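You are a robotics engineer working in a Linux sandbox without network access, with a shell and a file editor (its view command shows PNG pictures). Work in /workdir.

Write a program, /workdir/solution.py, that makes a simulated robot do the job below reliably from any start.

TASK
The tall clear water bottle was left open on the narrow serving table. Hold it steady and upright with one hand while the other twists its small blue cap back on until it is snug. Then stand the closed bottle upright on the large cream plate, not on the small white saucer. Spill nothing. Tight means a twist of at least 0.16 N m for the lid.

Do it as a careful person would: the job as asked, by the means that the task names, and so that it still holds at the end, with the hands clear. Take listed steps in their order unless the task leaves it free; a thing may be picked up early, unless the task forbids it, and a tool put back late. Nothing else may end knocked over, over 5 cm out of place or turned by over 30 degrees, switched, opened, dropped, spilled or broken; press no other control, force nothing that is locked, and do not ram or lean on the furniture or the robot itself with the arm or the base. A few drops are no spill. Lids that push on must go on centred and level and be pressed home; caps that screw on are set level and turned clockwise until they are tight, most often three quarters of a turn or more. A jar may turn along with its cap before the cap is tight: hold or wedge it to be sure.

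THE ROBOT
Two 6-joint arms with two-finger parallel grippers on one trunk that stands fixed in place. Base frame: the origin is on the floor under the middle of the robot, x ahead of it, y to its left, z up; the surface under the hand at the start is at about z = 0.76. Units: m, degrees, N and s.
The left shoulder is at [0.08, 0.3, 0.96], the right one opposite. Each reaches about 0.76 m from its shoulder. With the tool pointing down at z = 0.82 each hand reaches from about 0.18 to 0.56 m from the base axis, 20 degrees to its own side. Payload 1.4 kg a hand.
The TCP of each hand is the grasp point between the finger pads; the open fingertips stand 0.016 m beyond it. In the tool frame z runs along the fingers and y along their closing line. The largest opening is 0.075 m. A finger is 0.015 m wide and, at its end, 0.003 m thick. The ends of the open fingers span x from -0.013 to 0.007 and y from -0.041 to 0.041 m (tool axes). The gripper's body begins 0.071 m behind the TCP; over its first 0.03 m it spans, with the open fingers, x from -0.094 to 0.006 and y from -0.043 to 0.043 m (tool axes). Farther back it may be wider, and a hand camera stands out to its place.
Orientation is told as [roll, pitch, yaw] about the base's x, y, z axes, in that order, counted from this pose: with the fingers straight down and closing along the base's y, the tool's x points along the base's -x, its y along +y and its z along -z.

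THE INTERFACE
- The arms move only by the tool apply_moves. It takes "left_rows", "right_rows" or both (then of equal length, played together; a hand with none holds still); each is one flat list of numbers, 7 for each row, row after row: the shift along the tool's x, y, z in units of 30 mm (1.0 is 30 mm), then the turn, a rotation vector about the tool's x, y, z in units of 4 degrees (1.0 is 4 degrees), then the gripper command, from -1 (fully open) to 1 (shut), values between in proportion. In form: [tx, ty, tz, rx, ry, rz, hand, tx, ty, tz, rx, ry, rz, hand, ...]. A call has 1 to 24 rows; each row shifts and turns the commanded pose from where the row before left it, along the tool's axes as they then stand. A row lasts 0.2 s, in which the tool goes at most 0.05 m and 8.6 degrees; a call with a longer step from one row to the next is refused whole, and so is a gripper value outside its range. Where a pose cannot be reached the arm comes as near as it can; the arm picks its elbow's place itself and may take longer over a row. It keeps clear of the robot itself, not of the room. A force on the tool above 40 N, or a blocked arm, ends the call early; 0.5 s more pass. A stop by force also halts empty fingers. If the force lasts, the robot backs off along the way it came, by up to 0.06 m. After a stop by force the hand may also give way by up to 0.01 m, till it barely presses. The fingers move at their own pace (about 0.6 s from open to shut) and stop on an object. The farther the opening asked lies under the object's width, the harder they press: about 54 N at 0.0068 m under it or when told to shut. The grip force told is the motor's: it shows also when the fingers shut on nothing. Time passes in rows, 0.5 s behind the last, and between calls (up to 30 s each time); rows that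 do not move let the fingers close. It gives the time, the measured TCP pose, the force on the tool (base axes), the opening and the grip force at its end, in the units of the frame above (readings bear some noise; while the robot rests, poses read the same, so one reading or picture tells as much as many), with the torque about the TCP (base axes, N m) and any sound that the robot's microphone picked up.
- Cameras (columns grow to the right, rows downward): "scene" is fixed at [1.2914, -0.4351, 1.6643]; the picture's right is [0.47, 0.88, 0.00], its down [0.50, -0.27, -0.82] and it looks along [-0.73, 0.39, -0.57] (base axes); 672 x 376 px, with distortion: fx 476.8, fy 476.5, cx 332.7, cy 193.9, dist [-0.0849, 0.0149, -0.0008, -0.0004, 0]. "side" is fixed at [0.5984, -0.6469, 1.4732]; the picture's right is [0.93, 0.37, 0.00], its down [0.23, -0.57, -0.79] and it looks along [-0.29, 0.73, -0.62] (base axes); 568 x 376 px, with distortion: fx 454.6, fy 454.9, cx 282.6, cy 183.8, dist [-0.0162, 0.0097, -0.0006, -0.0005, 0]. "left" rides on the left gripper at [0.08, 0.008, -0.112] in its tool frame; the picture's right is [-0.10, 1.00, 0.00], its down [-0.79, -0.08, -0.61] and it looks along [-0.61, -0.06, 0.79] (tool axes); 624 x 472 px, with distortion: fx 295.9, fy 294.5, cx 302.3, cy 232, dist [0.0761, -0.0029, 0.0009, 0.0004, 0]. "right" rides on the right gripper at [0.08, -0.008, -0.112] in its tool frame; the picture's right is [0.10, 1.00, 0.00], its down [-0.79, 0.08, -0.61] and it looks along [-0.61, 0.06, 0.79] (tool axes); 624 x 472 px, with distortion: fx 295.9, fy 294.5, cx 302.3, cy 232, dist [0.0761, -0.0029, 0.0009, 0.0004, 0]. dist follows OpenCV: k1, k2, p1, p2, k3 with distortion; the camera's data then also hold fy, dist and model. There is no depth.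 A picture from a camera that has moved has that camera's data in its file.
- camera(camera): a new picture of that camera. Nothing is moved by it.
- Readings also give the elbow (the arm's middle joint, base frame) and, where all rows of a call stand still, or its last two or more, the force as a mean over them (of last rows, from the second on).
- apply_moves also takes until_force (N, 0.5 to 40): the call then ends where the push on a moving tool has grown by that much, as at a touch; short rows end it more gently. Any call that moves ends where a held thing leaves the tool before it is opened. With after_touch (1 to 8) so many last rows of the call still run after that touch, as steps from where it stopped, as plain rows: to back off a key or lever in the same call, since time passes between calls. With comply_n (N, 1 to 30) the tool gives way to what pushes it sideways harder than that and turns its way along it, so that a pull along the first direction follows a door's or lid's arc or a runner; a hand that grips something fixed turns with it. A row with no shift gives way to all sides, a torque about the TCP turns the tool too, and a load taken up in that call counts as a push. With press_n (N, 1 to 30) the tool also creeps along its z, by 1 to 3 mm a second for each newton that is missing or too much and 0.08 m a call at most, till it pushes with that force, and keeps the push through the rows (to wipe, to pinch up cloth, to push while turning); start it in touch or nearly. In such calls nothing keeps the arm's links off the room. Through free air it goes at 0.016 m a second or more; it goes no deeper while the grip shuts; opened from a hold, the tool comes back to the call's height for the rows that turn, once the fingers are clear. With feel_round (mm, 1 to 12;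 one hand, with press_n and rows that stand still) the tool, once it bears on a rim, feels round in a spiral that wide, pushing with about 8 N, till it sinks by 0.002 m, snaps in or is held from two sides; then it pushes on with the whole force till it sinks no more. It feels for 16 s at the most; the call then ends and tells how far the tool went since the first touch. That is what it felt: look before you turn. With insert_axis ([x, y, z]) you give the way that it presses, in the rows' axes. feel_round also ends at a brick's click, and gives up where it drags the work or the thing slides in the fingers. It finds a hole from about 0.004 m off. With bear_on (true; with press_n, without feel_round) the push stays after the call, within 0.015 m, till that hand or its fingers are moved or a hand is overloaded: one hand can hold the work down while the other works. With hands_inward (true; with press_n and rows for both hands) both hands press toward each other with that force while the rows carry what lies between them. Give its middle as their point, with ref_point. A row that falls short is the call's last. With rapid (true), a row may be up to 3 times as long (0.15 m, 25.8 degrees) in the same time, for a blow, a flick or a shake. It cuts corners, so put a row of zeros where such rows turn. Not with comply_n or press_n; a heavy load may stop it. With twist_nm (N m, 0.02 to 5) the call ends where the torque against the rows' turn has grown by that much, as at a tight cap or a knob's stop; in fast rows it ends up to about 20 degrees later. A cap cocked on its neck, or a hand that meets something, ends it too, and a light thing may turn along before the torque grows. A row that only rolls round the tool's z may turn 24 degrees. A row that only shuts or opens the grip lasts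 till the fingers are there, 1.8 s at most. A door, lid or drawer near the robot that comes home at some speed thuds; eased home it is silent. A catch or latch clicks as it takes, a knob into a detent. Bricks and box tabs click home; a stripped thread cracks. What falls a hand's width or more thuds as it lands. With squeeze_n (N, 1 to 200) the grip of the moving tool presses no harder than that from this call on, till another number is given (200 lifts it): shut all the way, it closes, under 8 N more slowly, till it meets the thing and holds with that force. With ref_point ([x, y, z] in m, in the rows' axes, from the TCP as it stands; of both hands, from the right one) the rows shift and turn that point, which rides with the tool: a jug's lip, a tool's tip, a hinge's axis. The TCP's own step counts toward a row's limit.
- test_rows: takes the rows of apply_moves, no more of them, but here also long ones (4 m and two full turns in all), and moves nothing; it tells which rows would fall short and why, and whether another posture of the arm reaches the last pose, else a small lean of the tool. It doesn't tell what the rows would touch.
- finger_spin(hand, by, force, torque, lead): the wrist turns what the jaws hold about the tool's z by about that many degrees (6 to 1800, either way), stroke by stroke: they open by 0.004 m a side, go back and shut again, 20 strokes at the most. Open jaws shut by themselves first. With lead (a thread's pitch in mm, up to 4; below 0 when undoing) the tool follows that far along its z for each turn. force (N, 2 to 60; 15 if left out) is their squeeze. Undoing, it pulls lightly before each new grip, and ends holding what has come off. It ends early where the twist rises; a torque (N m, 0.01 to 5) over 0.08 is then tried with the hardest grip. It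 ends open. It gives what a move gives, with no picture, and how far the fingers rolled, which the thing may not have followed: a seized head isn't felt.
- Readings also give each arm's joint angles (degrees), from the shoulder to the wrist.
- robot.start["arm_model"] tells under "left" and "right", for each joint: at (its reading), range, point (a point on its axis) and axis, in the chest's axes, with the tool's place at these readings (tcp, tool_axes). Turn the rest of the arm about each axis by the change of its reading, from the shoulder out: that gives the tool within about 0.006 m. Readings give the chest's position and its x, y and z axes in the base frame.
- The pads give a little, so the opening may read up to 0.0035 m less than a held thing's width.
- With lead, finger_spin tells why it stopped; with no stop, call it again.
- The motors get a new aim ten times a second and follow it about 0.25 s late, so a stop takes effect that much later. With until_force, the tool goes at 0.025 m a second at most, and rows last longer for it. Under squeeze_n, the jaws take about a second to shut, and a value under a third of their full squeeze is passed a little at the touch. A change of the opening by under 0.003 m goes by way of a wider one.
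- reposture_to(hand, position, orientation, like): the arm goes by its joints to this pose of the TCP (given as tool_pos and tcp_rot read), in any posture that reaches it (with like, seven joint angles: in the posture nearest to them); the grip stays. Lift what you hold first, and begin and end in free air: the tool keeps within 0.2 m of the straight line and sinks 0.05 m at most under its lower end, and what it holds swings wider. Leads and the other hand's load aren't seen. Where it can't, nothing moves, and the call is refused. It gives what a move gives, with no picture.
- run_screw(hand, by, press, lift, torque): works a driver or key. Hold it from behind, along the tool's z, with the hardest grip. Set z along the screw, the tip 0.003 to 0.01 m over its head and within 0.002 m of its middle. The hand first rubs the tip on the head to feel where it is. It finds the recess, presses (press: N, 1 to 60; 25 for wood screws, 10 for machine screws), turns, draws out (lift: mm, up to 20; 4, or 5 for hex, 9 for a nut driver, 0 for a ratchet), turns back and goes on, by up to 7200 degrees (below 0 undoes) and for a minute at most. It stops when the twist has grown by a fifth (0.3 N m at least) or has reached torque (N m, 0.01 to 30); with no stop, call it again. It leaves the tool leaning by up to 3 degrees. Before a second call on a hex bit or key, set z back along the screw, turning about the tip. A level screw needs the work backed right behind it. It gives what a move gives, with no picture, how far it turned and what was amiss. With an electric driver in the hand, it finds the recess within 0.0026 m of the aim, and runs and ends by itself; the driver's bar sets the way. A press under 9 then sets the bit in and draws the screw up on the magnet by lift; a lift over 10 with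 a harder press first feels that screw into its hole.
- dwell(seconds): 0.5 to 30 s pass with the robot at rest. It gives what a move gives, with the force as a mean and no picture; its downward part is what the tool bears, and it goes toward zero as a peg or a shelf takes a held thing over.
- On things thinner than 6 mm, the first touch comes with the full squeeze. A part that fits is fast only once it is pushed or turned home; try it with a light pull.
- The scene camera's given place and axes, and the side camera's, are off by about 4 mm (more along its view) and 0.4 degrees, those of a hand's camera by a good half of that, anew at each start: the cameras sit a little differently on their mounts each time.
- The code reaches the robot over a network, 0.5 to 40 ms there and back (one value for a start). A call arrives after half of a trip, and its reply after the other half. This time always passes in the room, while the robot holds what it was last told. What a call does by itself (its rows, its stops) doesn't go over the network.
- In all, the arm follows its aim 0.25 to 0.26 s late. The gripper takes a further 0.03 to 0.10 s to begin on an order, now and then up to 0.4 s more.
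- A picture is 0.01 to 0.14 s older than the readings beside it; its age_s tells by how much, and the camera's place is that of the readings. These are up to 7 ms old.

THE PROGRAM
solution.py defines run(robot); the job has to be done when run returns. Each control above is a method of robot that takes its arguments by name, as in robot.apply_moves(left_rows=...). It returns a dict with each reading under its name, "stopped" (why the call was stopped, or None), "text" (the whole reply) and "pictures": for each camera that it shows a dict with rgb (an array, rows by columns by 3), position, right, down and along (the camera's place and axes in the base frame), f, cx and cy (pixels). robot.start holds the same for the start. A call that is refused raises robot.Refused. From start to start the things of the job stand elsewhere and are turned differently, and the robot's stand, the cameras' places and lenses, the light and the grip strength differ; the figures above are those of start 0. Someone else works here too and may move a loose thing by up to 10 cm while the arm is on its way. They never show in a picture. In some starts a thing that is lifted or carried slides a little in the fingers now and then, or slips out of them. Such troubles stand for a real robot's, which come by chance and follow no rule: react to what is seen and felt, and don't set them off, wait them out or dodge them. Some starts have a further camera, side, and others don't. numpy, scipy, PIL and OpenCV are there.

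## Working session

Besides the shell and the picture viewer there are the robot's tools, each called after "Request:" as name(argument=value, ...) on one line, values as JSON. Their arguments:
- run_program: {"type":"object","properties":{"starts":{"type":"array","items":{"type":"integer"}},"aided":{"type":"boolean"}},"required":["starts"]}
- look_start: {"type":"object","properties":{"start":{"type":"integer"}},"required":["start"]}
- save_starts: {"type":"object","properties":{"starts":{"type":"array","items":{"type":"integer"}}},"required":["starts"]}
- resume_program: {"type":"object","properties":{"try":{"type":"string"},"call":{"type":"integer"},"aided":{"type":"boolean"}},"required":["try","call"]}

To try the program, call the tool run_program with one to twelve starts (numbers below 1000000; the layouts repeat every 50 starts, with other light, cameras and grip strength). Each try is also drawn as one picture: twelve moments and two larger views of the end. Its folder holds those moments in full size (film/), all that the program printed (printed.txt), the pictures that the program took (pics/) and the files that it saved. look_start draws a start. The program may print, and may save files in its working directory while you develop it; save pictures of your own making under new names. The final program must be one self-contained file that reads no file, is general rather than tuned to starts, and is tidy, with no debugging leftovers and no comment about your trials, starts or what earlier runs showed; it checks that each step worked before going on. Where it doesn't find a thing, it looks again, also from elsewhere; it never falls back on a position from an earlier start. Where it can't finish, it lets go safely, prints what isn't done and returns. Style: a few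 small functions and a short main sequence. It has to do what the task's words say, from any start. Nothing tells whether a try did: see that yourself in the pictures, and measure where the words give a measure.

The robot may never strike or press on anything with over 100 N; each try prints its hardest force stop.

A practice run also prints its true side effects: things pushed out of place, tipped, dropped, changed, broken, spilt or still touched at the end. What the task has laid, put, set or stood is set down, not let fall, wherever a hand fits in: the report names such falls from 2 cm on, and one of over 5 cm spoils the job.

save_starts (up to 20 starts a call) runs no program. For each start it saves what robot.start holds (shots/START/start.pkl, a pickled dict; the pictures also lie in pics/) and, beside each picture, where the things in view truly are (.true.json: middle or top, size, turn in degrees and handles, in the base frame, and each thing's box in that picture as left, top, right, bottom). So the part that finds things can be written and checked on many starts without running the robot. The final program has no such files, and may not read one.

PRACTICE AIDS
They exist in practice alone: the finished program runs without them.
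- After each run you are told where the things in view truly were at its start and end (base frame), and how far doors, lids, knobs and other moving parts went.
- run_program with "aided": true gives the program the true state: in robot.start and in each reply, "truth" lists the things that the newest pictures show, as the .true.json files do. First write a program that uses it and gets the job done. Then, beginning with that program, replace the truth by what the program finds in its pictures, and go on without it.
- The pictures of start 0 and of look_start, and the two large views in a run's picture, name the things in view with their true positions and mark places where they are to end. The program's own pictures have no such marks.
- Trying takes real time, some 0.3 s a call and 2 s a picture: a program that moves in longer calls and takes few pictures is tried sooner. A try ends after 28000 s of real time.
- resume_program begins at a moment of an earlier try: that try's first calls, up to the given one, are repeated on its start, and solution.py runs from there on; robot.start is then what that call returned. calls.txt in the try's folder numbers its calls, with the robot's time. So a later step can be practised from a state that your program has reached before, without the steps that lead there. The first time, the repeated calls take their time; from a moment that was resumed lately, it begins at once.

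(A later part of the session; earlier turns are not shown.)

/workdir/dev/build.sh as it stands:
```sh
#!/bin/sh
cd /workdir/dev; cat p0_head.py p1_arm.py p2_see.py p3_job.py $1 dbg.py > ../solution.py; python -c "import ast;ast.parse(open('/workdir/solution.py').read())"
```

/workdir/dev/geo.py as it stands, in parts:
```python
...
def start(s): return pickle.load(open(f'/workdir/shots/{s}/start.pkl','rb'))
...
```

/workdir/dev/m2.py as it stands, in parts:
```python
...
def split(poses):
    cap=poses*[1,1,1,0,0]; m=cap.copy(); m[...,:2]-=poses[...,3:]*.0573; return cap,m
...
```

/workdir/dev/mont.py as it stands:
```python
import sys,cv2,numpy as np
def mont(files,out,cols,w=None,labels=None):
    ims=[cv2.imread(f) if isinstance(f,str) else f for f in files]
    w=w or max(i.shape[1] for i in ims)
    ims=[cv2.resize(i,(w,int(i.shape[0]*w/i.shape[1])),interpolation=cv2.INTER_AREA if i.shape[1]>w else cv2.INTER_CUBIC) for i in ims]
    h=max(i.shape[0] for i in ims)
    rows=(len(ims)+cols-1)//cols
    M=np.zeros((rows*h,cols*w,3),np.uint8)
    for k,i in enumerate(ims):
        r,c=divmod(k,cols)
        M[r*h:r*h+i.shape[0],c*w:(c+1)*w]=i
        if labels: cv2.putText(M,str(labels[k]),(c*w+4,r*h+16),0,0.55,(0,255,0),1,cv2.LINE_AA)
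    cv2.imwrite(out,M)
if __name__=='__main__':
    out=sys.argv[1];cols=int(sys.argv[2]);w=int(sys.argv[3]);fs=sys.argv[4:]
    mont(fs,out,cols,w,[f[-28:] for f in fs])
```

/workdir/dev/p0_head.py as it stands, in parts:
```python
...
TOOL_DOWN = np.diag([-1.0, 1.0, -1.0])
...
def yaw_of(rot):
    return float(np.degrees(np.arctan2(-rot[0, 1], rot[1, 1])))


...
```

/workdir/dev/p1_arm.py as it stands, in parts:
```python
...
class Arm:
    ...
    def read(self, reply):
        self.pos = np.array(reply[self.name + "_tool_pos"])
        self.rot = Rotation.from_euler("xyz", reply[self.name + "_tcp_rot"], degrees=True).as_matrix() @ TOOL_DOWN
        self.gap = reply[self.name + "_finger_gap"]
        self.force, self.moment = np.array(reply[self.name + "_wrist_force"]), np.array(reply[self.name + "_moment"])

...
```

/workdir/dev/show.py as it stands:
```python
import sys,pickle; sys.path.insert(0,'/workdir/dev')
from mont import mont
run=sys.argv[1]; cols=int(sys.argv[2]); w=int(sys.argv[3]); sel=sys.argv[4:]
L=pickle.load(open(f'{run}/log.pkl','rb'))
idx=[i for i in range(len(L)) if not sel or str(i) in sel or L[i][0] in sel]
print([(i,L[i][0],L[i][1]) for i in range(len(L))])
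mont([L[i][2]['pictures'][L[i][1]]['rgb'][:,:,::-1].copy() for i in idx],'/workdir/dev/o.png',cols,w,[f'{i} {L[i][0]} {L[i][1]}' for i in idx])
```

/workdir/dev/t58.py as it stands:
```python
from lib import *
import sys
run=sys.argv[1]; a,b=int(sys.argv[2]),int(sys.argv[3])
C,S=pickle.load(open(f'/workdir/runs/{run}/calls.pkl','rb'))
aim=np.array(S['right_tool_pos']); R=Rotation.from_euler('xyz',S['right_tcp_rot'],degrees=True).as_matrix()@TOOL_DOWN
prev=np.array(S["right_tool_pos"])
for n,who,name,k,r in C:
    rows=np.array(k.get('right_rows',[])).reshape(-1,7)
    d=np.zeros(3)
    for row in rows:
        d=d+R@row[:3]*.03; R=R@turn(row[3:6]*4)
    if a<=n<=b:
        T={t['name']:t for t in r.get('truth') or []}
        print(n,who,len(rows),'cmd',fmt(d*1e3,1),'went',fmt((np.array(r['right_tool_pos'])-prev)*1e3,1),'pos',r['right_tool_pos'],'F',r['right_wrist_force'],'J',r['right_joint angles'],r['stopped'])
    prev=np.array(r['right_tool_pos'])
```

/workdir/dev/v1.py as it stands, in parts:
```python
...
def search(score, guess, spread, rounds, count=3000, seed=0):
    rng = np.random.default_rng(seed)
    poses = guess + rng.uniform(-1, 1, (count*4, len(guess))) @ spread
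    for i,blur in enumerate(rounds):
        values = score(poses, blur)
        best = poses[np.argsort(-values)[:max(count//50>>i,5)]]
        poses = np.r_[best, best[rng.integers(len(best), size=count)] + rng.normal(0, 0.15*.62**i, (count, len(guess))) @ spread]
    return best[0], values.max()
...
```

```bash
cd /workdir/dev; timeout 100 python3 show.py ../runs/062_start199 3 520 31 37 43 >/dev/null; cp o.png o2.png; timeout 100 python3 show.py ../runs/062_start99 3 520 22 28 34 35 41 42 >/dev/null; timeout 100 python3 t58.py 062_start199 110 130 | cut -c1-220; timeout 100 python3 t58.py 062_start99 92 128 | cut -c1-220; grep survey ../runs/062_start{99,199,149}/notes.txt | head
```

```text
110 bear 0 cmd [0.0,0.0,0.0] went [0.0,0.0,0.0] pos [0.2942, -0.3868, 1.0808] F [0.9, 0.3, 0.6] J [-20.4, -8.7, 0.0, 88.8, 80.4, 89.9, 0.4] None
111 take_cap 1 cmd [0.0,0.0,-0.0] went [0.0,0.0,0.0] pos [0.2942, -0.3868, 1.0808] F [0.6, -0.9, 1.0] J [-20.4, -8.7, 0.0, 88.8, 80.4, 89.9, 0.4] None
112 take_cap 24 cmd [410.9,160.4,17.8] went [373.3,143.6,-181.8] pos [0.6675, -0.2432, 0.899] F [6.8, 0.8, 0.8] J [5.4, 54.4, 0.0, 50.3, 34.6, 90.1, 0.2] None
113 take_cap 1 cmd [1.7,1.5,0.1] went [1.0,0.9,-1.8] pos [0.6685, -0.2423, 0.8972] F [-11.0, -0.9, -1.0] J [5.4, 54.8, 0.0, 49.9, 34.6, 90.2, 0.2] None
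115 park 3 cmd [-13.9,-2.7,26.4] went [-2.2,-0.2,28.6] pos [0.6663, -0.2425, 0.9258] F [-10.7, -1.2, -4.3] J [5.5, 55.0, 0.0, 42.8, 41.8, 90.2, 0.2] None
116 park 7 cmd [-94.9,-13.8,52.8] went [-58.4,-5.3,83.9] pos [0.6079, -0.2478, 1.0097] F [12.6, 1.4, 4.8] J [5.5, 45.9, 0.0, 37.7, 60.9, 90.2, 0.2] None
117 park 13 cmd [-303.8,-145.5,-97.1] went [-309.0,-140.7,75.8] pos [0.2989, -0.3885, 1.0855] F [4.1, -0.5, 4.7] J [-20.3, -8.6, 0.0, 87.9, 79.7, 89.9, -0.2] None
120 park 15 cmd [-59.8,261.9,-5.0] went [-59.0,264.2,-3.9] pos [0.2399, -0.1243, 1.0816] F [2.5, 0.5, 1.8] J [44.5, -15.8, 0.0, 95.9, 72.3, 90.5, 0.8] None
122 park 8 cmd [65.7,-133.6,21.0] went [66.1,-131.6,-0.2] pos [0.306, -0.2559, 1.0814] F [-6.0, 0.1, -4.9] J [10.0, -9.4, 0.0, 89.4, 79.6, 89.9, -0.1] None
124 park 8 cmd [-12.6,-148.2,-21.7] went [-19.7,-149.5,1.0] pos [0.2863, -0.4054, 1.0824] F [-0.6, 1.9, -2.8] J [-24.9, -7.4, 0.0, 87.2, 82.0, 90.1, 0.0] None
126 park 2 cmd [6.8,20.0,5.6] went [7.9,18.6,-0.8] pos [0.2942, -0.3868, 1.0816] F [0.5, -1.3, -0.9] J [-20.3, -8.7, 0.0, 88.6, 80.5, 90.2, 0.5] None
127 take_cap 1 cmd [0.0,0.0,-0.0] went [0.0,-0.1,0.0] pos [0.2942, -0.3869, 1.0816] F [0.9, -1.8, 1.4] J [-20.3, -8.7, 0.0, 88.6, 80.5, 90.2, 0.5] None
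128 take_cap 24 cmd [410.9,160.0,17.7] went [372.6,142.5,-183.9] pos [0.6668, -0.2444, 0.8977] F [-13.4, -1.8, -2.1] J [5.3, 54.5, 0.0, 50.2, 34.9, 90.4, 0.2] None
129 take_cap 1 cmd [1.7,1.5,0.1] went [2.3,1.8,-0.8] pos [0.6691, -0.2426, 0.8969] F [5.8, -0.6, 1.9] J [5.4, 55.0, 0.0, 49.6, 34.7, 90.2, 0.2] None
92 take_cap 1 cmd [0.0,0.0,-0.0] went [0.0,0.0,0.0] pos [0.2946, -0.3836, 1.0828] F [-2.0, -0.8, -1.4] J [-19.7, -10.2, 0.0, 89.9, 79.2, 90.0, 0.6] None
93 take_cap 22 cmd [340.7,169.8,-21.8] went [296.9,146.7,-184.4] pos [0.5915, -0.2369, 0.8984] F [-14.2, -1.7, -4.0] J [6.8, 56.9, 0.0, 39.1, 63.2, 90.1, 0.2] None
95 park 3 cmd [-16.2,-4.4,22.8] went [-5.5,-0.3,16.8] pos [0.586, -0.2372, 0.9152] F [5.3, 1.4, -0.5] J [6.9, 56.3, 0.0, 36.3, 67.0, 90.2, 0.2] None
96 park 7 cmd [-70.6,-18.4,90.7] went [-23.8,-3.4,117.9] pos [0.5622, -0.2406, 1.0331] F [7.6, 0.2, 3.2] J [6.8, 42.4, 0.0, 35.8, 72.3, 90.3, 0.1] None
97 park 11 cmd [-253.9,-146.9,-91.7] went [-265.0,-145.3,52.2] pos [0.2972, -0.3859, 1.0853] F [4.1, -1.3, 4.3] J [-19.9, -9.4, 0.0, 88.6, 79.6, 89.9, -0.2] None
100 park 15 cmd [-63.2,260.9,10.7] went [-58.7,263.0,-3.9] pos [0.2385, -0.1229, 1.0814] F [1.7, 3.3, 4.0] J [45.2, -16.4, 0.0, 96.6, 71.7, 90.7, 0.4] None
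102 park 8 cmd [68.1,-133.5,11.8] went [66.0,-133.0,0.9] pos [0.3045, -0.2559, 1.0823] F [-1.5, 0.0, -2.3] J [10.4, -10.0, 0.0, 89.8, 79.4, 90.3, 0.1] None
104 park 8 cmd [-11.6,-147.1,-28.8] went [-19.0,-148.0,0.2] pos [0.2855, -0.4039, 1.0825] F [-2.4, 1.9, -4.3] J [-24.9, -8.1, 0.0, 87.8, 81.7, 89.8, -0.3] None
106 park 2 cmd [6.7,19.8,6.4] went [6.5,19.5,0.3] pos [0.292, -0.3844, 1.0828] F [1.0, -1.1, 1.5] J [-20.1, -9.9, 0.0, 89.4, 80.1, 90.0, 0.5] None
107 take_cap 1 cmd [0.0,0.0,-0.0] went [0.0,0.1,0.0] pos [0.292, -0.3843, 1.0828] F [0.5, -1.3, 1.9] J [-20.1, -9.9, 0.0, 89.5, 80.1, 89.9, 0.5] None
108 take_cap 24 cmd [414.2,162.0,13.5] went [377.1,140.4,-184.8] pos [0.6691, -0.2439, 0.898] F [2.3, -0.8, 0.4] J [5.3, 55.8, 0.0, 47.7, 36.4, 90.3, 0.1] None
109 take_cap 1 cmd [1.7,1.5,0.1] went [3.9,1.9,5.4] pos [0.673, -0.242, 0.9034] F [-9.3, -1.0, -1.0] J [5.5, 56.0, 0.0, 46.5, 36.4, 90.3, 0.1] None
111 park 3 cmd [-12.9,-4.2,26.7] went [0.4,0.0,31.0] pos [0.6734, -0.242, 0.9344] F [-8.2, -0.7, -3.1] J [5.5, 56.8, 0.0, 38.1, 43.6, 90.2, 0.1] None
112 park 7 cmd [-94.4,-17.5,53.4] went [-62.7,-4.8,76.8] pos [0.6107, -0.2468, 1.0112] F [8.4, 0.6, 2.6] J [5.6, 45.8, 0.0, 37.8, 60.0, 90.3, 0.1] None
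113 park 13 cmd [-308.6,-141.8,-93.7] went [-314.2,-139.1,75.6] pos [0.2965, -0.3859, 1.0868] F [3.6, -1.1, 3.6] J [-20.0, -9.6, 0.0, 88.5, 79.6, 90.0, 0.1] None
116 park 15 cmd [-63.2,260.9,10.7] went [-59.6,263.1,-4.5] pos [0.2369, -0.1228, 1.0823] F [2.6, 1.2, 2.6] J [45.5, -16.4, 0.0, 96.3, 72.0, 91.1, 1.1] None
118 park 8 cmd [68.1,-133.5,11.8] went [67.3,-132.4,0.5] pos [0.3042, -0.2552, 1.0828] F [-3.0, -1.2, -4.1] J [10.6, -10.0, 0.0, 89.7, 79.6, 90.2, -0.1] None
120 park 8 cmd [-11.6,-147.1,-28.8] went [-20.4,-150.2,0.2] pos [0.2838, -0.4054, 1.083] F [-0.5, 2.1, -2.8] J [-25.2, -8.1, 0.0, 87.6, 82.0, 89.8, -0.7] None
122 park 2 cmd [6.7,19.8,6.4] went [9.0,19.8,-0.5] pos [0.2928, -0.3856, 1.0825] F [-0.5, -1.1, 0.6] J [-20.4, -9.4, 0.0, 89.1, 80.3, 89.8, 0.2] None
123 take_cap 1 cmd [0.0,0.0,-0.0] went [0.0,0.0,0.0] pos [0.2928, -0.3856, 1.0825] F [1.2, -2.0, 1.5] J [-20.4, -9.4, 0.0, 89.1, 80.3, 89.8, 0.1] None
124 take_cap 22 cmd [339.6,169.8,-22.3] went [294.0,148.1,-185.7] pos [0.5868, -0.2375, 0.8968] F [-12.3, -1.6, -3.0] J [6.8, 55.4, 0.0, 42.2, 62.0, 90.2, 0.3] None
126 take_cap 5 cmd [58.6,8.4,19.2] went [63.7,8.4,-15.6] pos [0.6505, -0.2291, 0.8812] F [10.6, 1.4, -0.5] J [6.9, 50.7, 0.0, 60.7, 28.7, 90.3, 0.1] None
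128 park 3 cmd [-12.9,-4.2,26.7] went [-1.6,0.5,26.5] pos [0.6489, -0.2286, 0.9077] F [7.1, 0.2, -2.0] J [7.0, 49.7, 0.0, 56.5, 34.1, 90.3, 0.1] None
../runs/062_start99/notes.txt:[20 p6] survey [-2,-5] [-1,-0] [-4,16]
../runs/062_start199/notes.txt:[20 p6] survey [-3,-7] [-3,-5] [-0,-5]
../runs/062_start199/notes.txt:[78 p21] survey [-7,-2] [77,-3] [-2,-3]
../runs/062_start149/notes.txt:[20 p6] survey [0,-13] [-2,-3] [-2,-2]
```

View /workdir/dev/o.png

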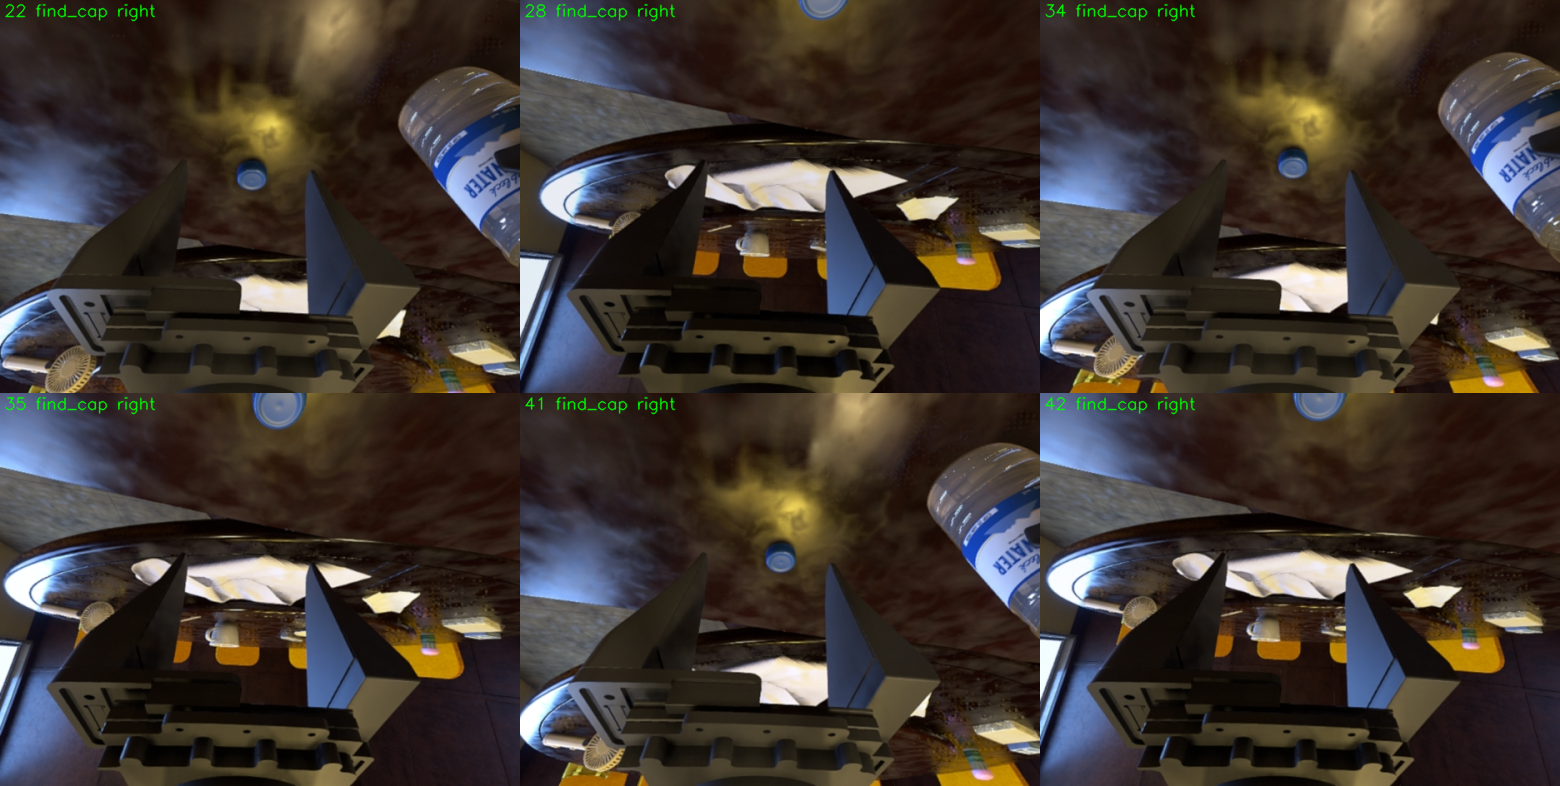

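View /workdir/dev/o2.png

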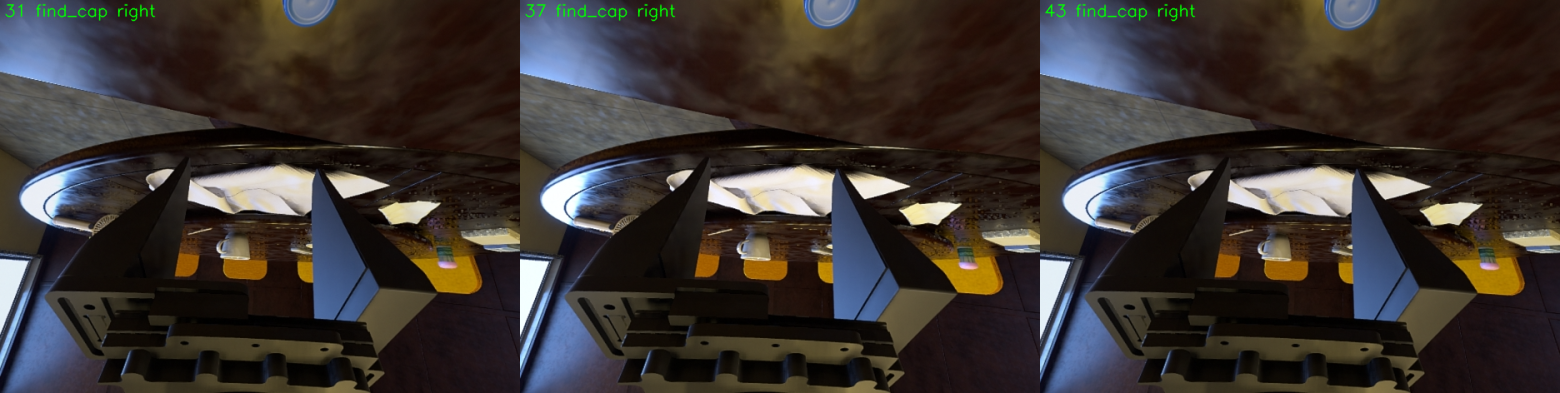

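```bash
cd /workdir/dev; cat > x_look.py <<'EOF'


def run(robot):
    for name in ("left", "right", "side", "scene"):
        robot.camera(camera=name)
    print(robot.dwell(seconds=0.5)["text"])
EOF
./build.sh x_look.py; sed -n '140,156p' ../runs/062_start1101/calls.txt | cut -c1-150; sed -n '324,332p' ../runs/062_start463/calls.txt | cut -c1-250; python3 - <<'EOF'
import pickle,numpy as np
C,S=pickle.load(open('/workdir/runs/062_start463/calls.pkl','rb'))
for n,who,name,k,r in C:
    if 320<=n<=331 or 381<=n<=386: print(n,who,len(k.get('left_rows',[]))//7,r['left_tool_pos'],r['left_tcp_rot'],r['left_joint angles'],r['left_wrist_force'])
print(S['arm_model']['left']['range'])
C,S=pickle.load(open('/workdir/runs/062_start1101/calls.pkl','rb'))
for n,who,name,k,r in C:
    if 139<=n<=156: print(n,who,r['left_tool_pos'],r['left_tcp_rot'],r['left_wrist_force'],'|',r['right_tool_pos'],r['right_wrist_force'],r['right_finger_gap'])
EOF
```

```text
140 179.5 s apply_moves
141 180.3 s apply_moves
142 181.2 s apply_moves
143 182.0 s apply_moves
144 186.1 s apply_moves
145 186.1 s camera
146 187.3 s apply_moves
147 188.1 s apply_moves
148 188.8 s apply_moves
149 189.6 s apply_moves
150 189.7 s camera
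151 191.3 s apply_moves
152 192.1 s apply_moves
153 192.8 s apply_moves
154 193.6 s apply_moves
155 194.4 s apply_moves
156 195.6 s apply_moves
324 394.3 s camera
325 394.4 s camera
326 394.4 s camera
327 398.4 s apply_moves
328 399.2 s apply_moves
329 399.9 s apply_moves
330 400.6 s apply_moves
331 401.3 s apply_moves
332 402.1 s apply_moves
320 let_go 1 [0.4239, 0.2679, 0.9267] [8.2, -72.2, -39.7] [-9.8, -6.1, 0.0, 153.8, -34.9, 51.4, -17.3] [1.6, -0.2, 1.3]
321 let_go 10 [0.361, 0.309, 0.9298] [8.5, -71.6, -39.7] [-24.6, -21.6, 0.0, 160.4, -18.8, 38.7, -27.1] [3.4, 0.1, -0.5]
322 take_bottle 1 [0.361, 0.309, 0.9298] [8.5, -71.6, -39.6] [-24.6, -21.6, 0.0, 160.5, -18.8, 38.7, -27.1] [2.2, -0.3, -0.1]
323 take_bottle 15 [0.2899, 0.2101, 1.017] [-0.4, -35.2, 24.3] [33.0, -19.4, 0.0, 114.5, 63.6, 118.8, 51.6] [-1.1, 3.5, -3.2]
327 take_bottle 8 [0.3059, 0.2136, 0.9028] [-2.9, -65.1, 27.2] [48.2, -19.3, 0.0, 155.4, 10.4, 149.7, 53.9] [0.3, 0.1, 2.6]
328 take_bottle 1 [0.3059, 0.2137, 0.9027] [-2.8, -65.1, 27.0] [48.2, -19.3, 0.0, 155.4, 10.4, 149.7, 53.8] [-0.6, -0.1, 1.8]
329 take_bottle 1 [0.3058, 0.2137, 0.9027] [-2.8, -65.1, 27.0] [48.2, -19.3, 0.0, 155.4, 10.4, 149.7, 53.8] [0.2, 0.2, 2.2]
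330 take_bottle 1 [0.3058, 0.2137, 0.9027] [-2.8, -65.1, 27.0] [48.2, -19.3, 0.0, 155.4, 10.4, 149.7, 53.8] [-0.9, 0.1, 2.4]
331 park 0 [0.3058, 0.2137, 0.9026] [-2.8, -65.1, 27.0] [48.2, -19.3, 0.0, 155.4, 10.4, 149.7, 53.8] [1.4, 0.5, 2.8]
383 take_bottle 8 [0.311, 0.2122, 0.8984] [0.6, -65.0, 23.6] [47.5, -16.7, 0.0, 154.9, 8.0, 149.4, 51.9] [0.0, -1.4, -0.4]
384 take_bottle 1 [0.3109, 0.2122, 0.8983] [0.9, -65.0, 23.3] [47.5, -16.7, 0.0, 154.9, 8.0, 149.4, 51.8] [-0.9, 0.1, 1.4]
385 take_bottle 1 [0.3141, 0.2114, 0.8907] [-1.3, -67.2, 25.7] [48.0, -13.9, 0.0, 157.2, 0.9, 151.5, 51.1] [0.6, -0.1, 2.8]
386 take_bottle 1 [0.3143, 0.2113, 0.8907] [-1.5, -67.2, 25.9] [48.0, -13.9, 0.0, 157.3, 0.7, 151.5, 51.1] [0.1, 0.2, 2.9]
[[-148.0, 173.0], [-88.0, 118.0], [0.0, 0.0], [2.0, 175.0], [-88.0, 88.0], [2.0, 178.0], [-118.0, 118.0]]
139 regrip [0.4085, -0.19, 0.8713] [-0.1, -74.4, -54.7] [-0.8, 1.5, 0.3] | [0.4041, -0.1829, 0.9821] [-2.1, -3.5, 0.9] 0.0306
140 swing [0.4081, -0.1904, 0.8713] [1.5, -74.4, -56.5] [-2.3, 1.1, 0.9] | [0.4058, -0.1818, 0.9815] [3.6, -0.8, 0.9] 0.0307
141 stroke [0.408, -0.1904, 0.8714] [1.8, -74.4, -56.9] [-1.0, 1.8, 0.8] | [0.4052, -0.1827, 0.9816] [3.4, 0.7, 2.8] 0.0307
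142 stroke [0.4082, -0.1903, 0.8714] [1.3, -74.4, -56.3] [-0.7, 1.4, 0.6] | [0.4043, -0.1829, 0.9815] [1.4, -0.5, 0.5] 0.0525
143 regrip [0.4082, -0.1903, 0.8714] [1.2, -74.4, -56.1] [-0.5, 0.6, -0.3] | [0.4022, -0.1791, 0.982] [1.2, -0.3, 0.8] 0.0525
144 swing [0.4079, -0.1906, 0.8714] [2.0, -74.4, -56.9] [-0.4, 0.1, 1.3] | [0.4149, -0.1733, 0.9843] [4.3, 3.1, 3.0] 0.0525
146 regrip [0.4075, -0.1909, 0.8715] [3.2, -74.4, -58.2] [-1.2, 0.3, 1.0] | [0.4134, -0.1747, 0.9848] [7.0, 4.1, 2.1] 0.0525
147 regrip [0.4042, -0.1933, 0.8718] [5.0, -74.4, -60.8] [-2.7, -0.3, 0.8] | [0.4097, -0.1777, 0.9851] [7.6, 5.7, 2.7] 0.0525
148 regrip [0.4009, -0.1957, 0.8719] [5.6, -74.4, -62.1] [-2.8, -0.5, -0.1] | [0.4063, -0.1807, 0.9852] [8.3, 6.7, 2.9] 0.0528
149 regrip [0.3996, -0.1967, 0.8719] [6.5, -74.4, -63.3] [-3.4, -0.6, 0.8] | [0.4048, -0.1825, 0.9851] [7.0, 6.6, 1.6] 0.0526
151 regrip [0.3992, -0.1969, 0.8718] [6.0, -74.4, -62.9] [-2.4, -1.9, 1.0] | [0.4045, -0.1821, 0.9854] [3.0, 3.2, 1.4] 0.0525
152 regrip [0.3988, -0.1971, 0.8718] [6.0, -74.4, -63.0] [-2.7, -1.7, 0.8] | [0.4041, -0.1834, 0.9857] [9.5, 6.2, 4.1] 0.0527
153 regrip [0.3972, -0.1983, 0.8722] [8.5, -74.4, -65.9] [-3.3, -2.2, 0.0] | [0.4013, -0.1863, 0.9857] [7.5, 6.3, 2.2] 0.0527
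154 regrip [0.4003, -0.1958, 0.8714] [0.3, -74.4, -57.0] [-2.2, 0.5, 0.0] | [0.3643, -0.2188, 0.9842] [0.2, 0.3, 1.3] 0.0529
155 back_off [0.4011, -0.1952, 0.8713] [-1.4, -74.4, -55.0] [-1.0, -0.9, 0.6] | [0.3555, -0.2228, 0.9857] [0.3, 1.5, 2.1] 0.0529
156 park [0.4012, -0.1952, 0.8713] [-1.6, -74.4, -54.8] [-1.6, -0.8, 1.3] | [0.3485, -0.2263, 0.9973] [6.8, 2.5, 2.0] 0.0529
```

Request:
resume_program(try="062_start1101", call=149, aided=true)

```text
start 1101: the program ran to its end; ended at 190 s after 5 calls; force stops 0; side effects: water bottle is still touched; picture: runs/063_start1101/film.png
truly, at the start (base frame, m): water bottle middle [0.442, -0.275, 0.866], turned 6.0 degrees; side plate middle [0.414, 0.141, 0.77], turned 5.0 degrees; lid middle [0.438, -0.34, 0.766], turned -90.0 degrees
truly, at the end (base frame, m): water bottle middle [0.402, -0.188, 0.867], turned 6.0 degrees; side plate middle [0.414, 0.141, 0.77], turned 5.0 degrees; lid middle [0.402, -0.188, 0.972], turned 145.0 degrees; cloth napkin middle [0.823, -0.251, 0.768]
time: 190.1
left_tool_pos: [0.4029, -0.194, 0.8713]
left_tcp_rot: [-0.5, -74.1, -55.7]
left_wrist_force: [-1.4, -0.5, 0.8]
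left_mean force: [-1.92, 0.24, 0.97]
left_moment: [0.07, 0.08, -0.07]
left_finger_gap: 0.0631
left_finger_force: 36.2
left_joint angles: [54.9, 42.9, 0.0, 104.5, -41.5, 88.8, -0.2]
left_elbow: [0.1756, 0.1375, 1.1548]
right_tool_pos: [0.377, -0.2063, 0.9876]
right_tcp_rot: [1.9, 0.0, 52.8]
right_wrist_force: [3.6, 1.2, 2.3]
right_mean force: [3.0, 1.99, 2.06]
right_moment: [0.09, -0.02, -0.07]
right_finger_gap: 0.0529
right_finger_force: 0.1
right_joint angles: [19.8, 22.3, 0.0, 76.1, 82.6, 88.4, -33.0]
right_elbow: [0.1733, -0.2599, 1.202]
chest position: [0.0, -0.0001, 0.96]
chest axes: [[1.0, 0.0, 0.0], [0.0, 1.0, 0.0], [0.0, 0.0, 1.0]]
stops so far: 1
```

```bash
cd /workdir/dev; timeout 100 python3 show.py ../runs/063_start1101 2 760 0 1 2 3; ls ../runs/063_start1101/film ../runs/063_start1101/pics
```

```text
[(0, 'run', 'left'), (1, 'run', 'right'), (2, 'run', 'side'), (3, 'run', 'scene')]
../runs/063_start1101/film:
00_0s.png
01_13s.png
02_41s.png
03_53s.png
04_71s.png
05_84s.png
06_104s.png
07_115s.png
08_139s.png
09_155s.png
10_185s.png
11_190s.png

../runs/063_start1101/pics:
176_left.json
176_left.png
177_right.json
177_right.png
178_side.json
178_side.png
179_scene.json
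179_scene.png
```

View /workdir/dev/o.png

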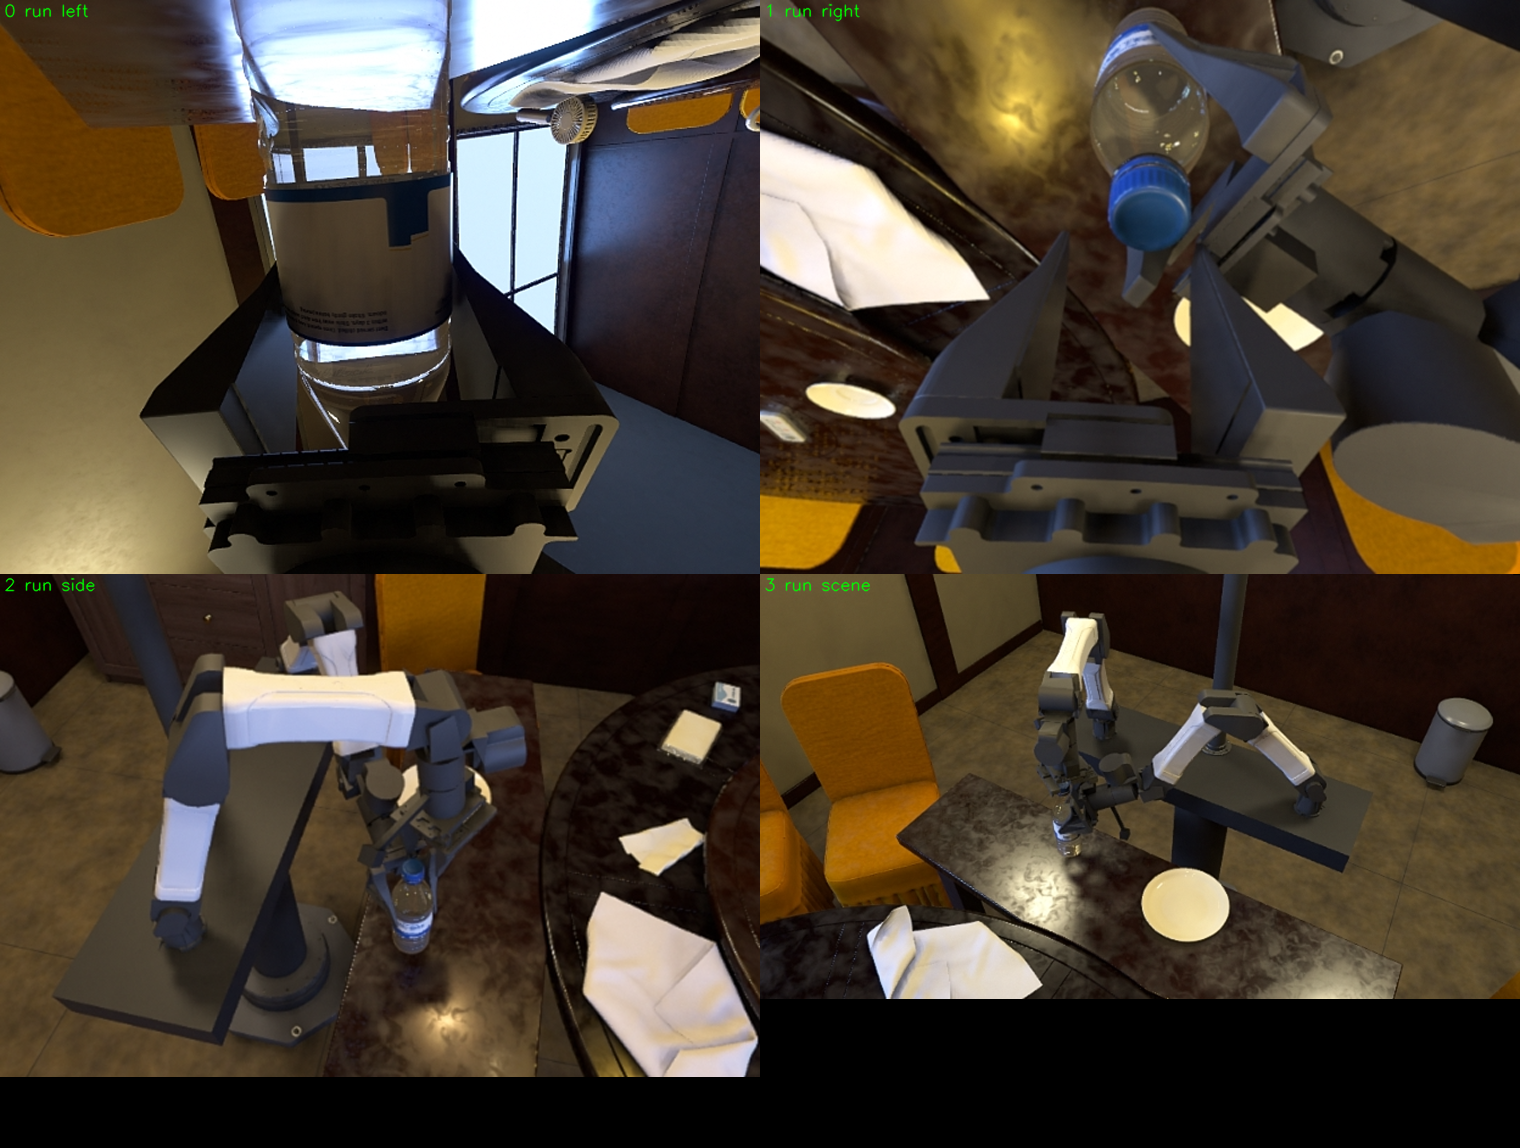

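```bash
cd /workdir/dev; cat > t64.py <<'EOF'
from lib import *
import glob,re,sys
rows=[]
for d in sorted(sum([glob.glob(f'/workdir/runs/{p}_start*') for p in sys.argv[1:]],[])):
    try: C,S=pickle.load(open(d+'/calls.pkl','rb'))
    except: continue
    def lp(r): return np.array(r['left_tool_pos']),Rotation.from_euler('xyz',r['left_tcp_rot'],degrees=True).as_matrix()@TOOL_DOWN
    ev=[];n_sw=0
    for (n0,w0,_,k0,r0),(n,w,_,k,r) in zip(C,C[1:]):
        if w in('swing','regrip') and r0['right_finger_gap']>.045 and r['right_finger_gap']>.045:
            (p0,R0),(p1,R1)=lp(r0),lp(r)
            e=np.linalg.norm(p1-p0)*1e3; n_sw+=w=='swing'
            ry=yaw_of(Rotation.from_euler('xyz',r['right_tcp_rot'],degrees=True).as_matrix()@TOOL_DOWN)
            if e>.6: ev.append((n,w[0],round(e,1),int(ry-yaw_of(R1))))
    L=open(d+'/notes.txt').read()
    m=re.search(r'ranges (\d+)',L)
    if not m: continue
    pre=L[:m.start()]
    w=re.findall(r'watch \S+ (\S+)',pre[pre.rfind('] grip'):])
    lean=re.findall(r'close \S+ \[.*?\] \[(.*?)\]',pre)[-1]
    print(d.split('/')[-1],'L',int(d.split('start')[1])%50,'p',m.group(1),'swings',n_sw,'slid',w[-1] if w else '-','lean',lean,ev[:8])
EOF
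timeout 200 python3 t64.py 058 059 060 061 062 | cut -c1-220
```

```text
059_start1101 L 1 p 84 swings 3 slid 1.9 lean -0.600,1.500 [(132, 's', np.float64(1.6), 127)]
059_start428 L 28 p 84 swings 2 slid -1.7 lean 0.800,-0.300 []
059_start429 L 29 p 84 swings 2 slid - lean 0.700,-1.300 []
059_start430 L 30 p 72 swings 3 slid 3.1 lean -1.400,-1.100 []
059_start431 L 31 p 78 swings 3 slid - lean -6.800,2.500 []
059_start432 L 32 p 84 swings 2 slid - lean -1.300,-1.300 []
059_start434 L 34 p 66 swings 4 slid - lean 0.400,2.800 []
059_start435 L 35 p 84 swings 3 slid - lean 0.700,5.700 []
059_start436 L 36 p 78 swings 3 slid - lean -1.100,-0.600 []
059_start437 L 37 p 84 swings 2 slid 4.1 lean -1.600,3.100 []
059_start438 L 38 p 78 swings 3 slid - lean -2.100,4.100 []
059_start439 L 39 p 66 swings 4 slid - lean 2.000,-1.900 []
060_start1101 L 1 p 84 swings 3 slid 2.1 lean -1.200,1.500 [(106, 'r', np.float64(0.7), 119), (110, 'r', np.float64(0.6), 119), (113, 'r', np.float64(0.8), 118), (156, 'r', np.float64(1.5), 119), (160, 'r', np.float64(0.
060_start206 L 6 p 66 swings 4 slid -0.7 lean 2.200,1.000 []
060_start440 L 40 p 90 swings 3 slid - lean -1.000,0.800 []
060_start442 L 42 p 84 swings 3 slid - lean 0.800,1.300 []
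060_start443 L 43 p 78 swings 3 slid - lean -2.000,-1.100 []
060_start444 L 44 p 84 swings 3 slid - lean -0.600,-0.500 []
060_start445 L 45 p 84 swings 3 slid 1.4 lean -1.200,-0.800 []
060_start447 L 47 p 78 swings 3 slid -2.4 lean 1.600,-0.100 []
060_start448 L 48 p 66 swings 4 slid - lean -1.200,4.600 []
060_start463 L 13 p 42 swings 5 slid - lean -1.200,-2.200 []
060_start478 L 28 p 84 swings 3 slid 0.5 lean 0.300,0.600 []
061_start1101 L 1 p 84 swings 5 slid 1.6 lean -0.600,1.400 [(122, 's', np.float64(0.7), 118), (150, 'r', np.float64(0.8), 118), (151, 'r', np.float64(8.2), 120), (152, 'r', np.float64(1.1), 119), (153, 'r', np.float64(0.
061_start149 L 49 p 42 swings 5 slid 2.8 lean -0.700,3.400 []
061_start324 L 24 p 42 swings 8 slid -4.2 lean 2.700,-3.700 []
061_start403 L 3 p 84 swings 3 slid - lean -3.600,3.500 []
061_start424 L 24 p 42 swings 6 slid -1.5 lean 0.200,-1.600 []
061_start449 L 49 p 42 swings 6 slid 6.6 lean -3.200,4.700 [(315, 'r', np.float64(1.2), 115), (346, 's', np.float64(0.6), 114)]
061_start46 L 46 p 42 swings 6 slid -0.7 lean 3.200,-1.600 []
061_start463 L 13 p 42 swings 6 slid - lean -2.500,-1.100 []
061_start478 L 28 p 84 swings 3 slid -1.3 lean 0.400,0.400 []
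061_start499 L 49 p 48 swings 5 slid - lean -3.200,4.200 []
061_start96 L 46 p 42 swings 4 slid 2.9 lean 2.600,-1.000 [(160, 's', np.float64(0.7), 117), (212, 's', np.float64(0.9), 117)]
061_start99 L 49 p 42 swings 6 slid 10.5 lean -3.100,4.800 [(378, 'r', np.float64(0.9), 114)]
062_start1101 L 1 p 84 swings 4 slid -0.0 lean -0.800,1.100 [(147, 'r', np.float64(4.1), 109), (148, 'r', np.float64(4.1), 110), (149, 'r', np.float64(1.6), 110), (153, 'r', np.float64(2.0), 111), (154, 'r', np.float64(4
062_start149 L 49 p 42 swings 4 slid - lean -4.100,4.500 []
062_start206 L 6 p 66 swings 4 slid -1.5 lean 3.100,-0.300 []
062_start249 L 49 p 48 swings 5 slid - lean -2.700,3.800 []
062_start403 L 3 p 84 swings 3 slid - lean -3.700,3.500 []
062_start432 L 32 p 84 swings 3 slid - lean -1.700,0.000 []
062_start437 L 37 p 84 swings 3 slid 3.3 lean -1.400,3.100 []
062_start463 L 13 p 42 swings 5 slid - lean -1.200,-2.100 []
062_start478 L 28 p 84 swings 3 slid -1.0 lean 2.200,-1.000 []
062_start96 L 46 p 42 swings 6 slid -0.8 lean 2.600,-1.700 []
```

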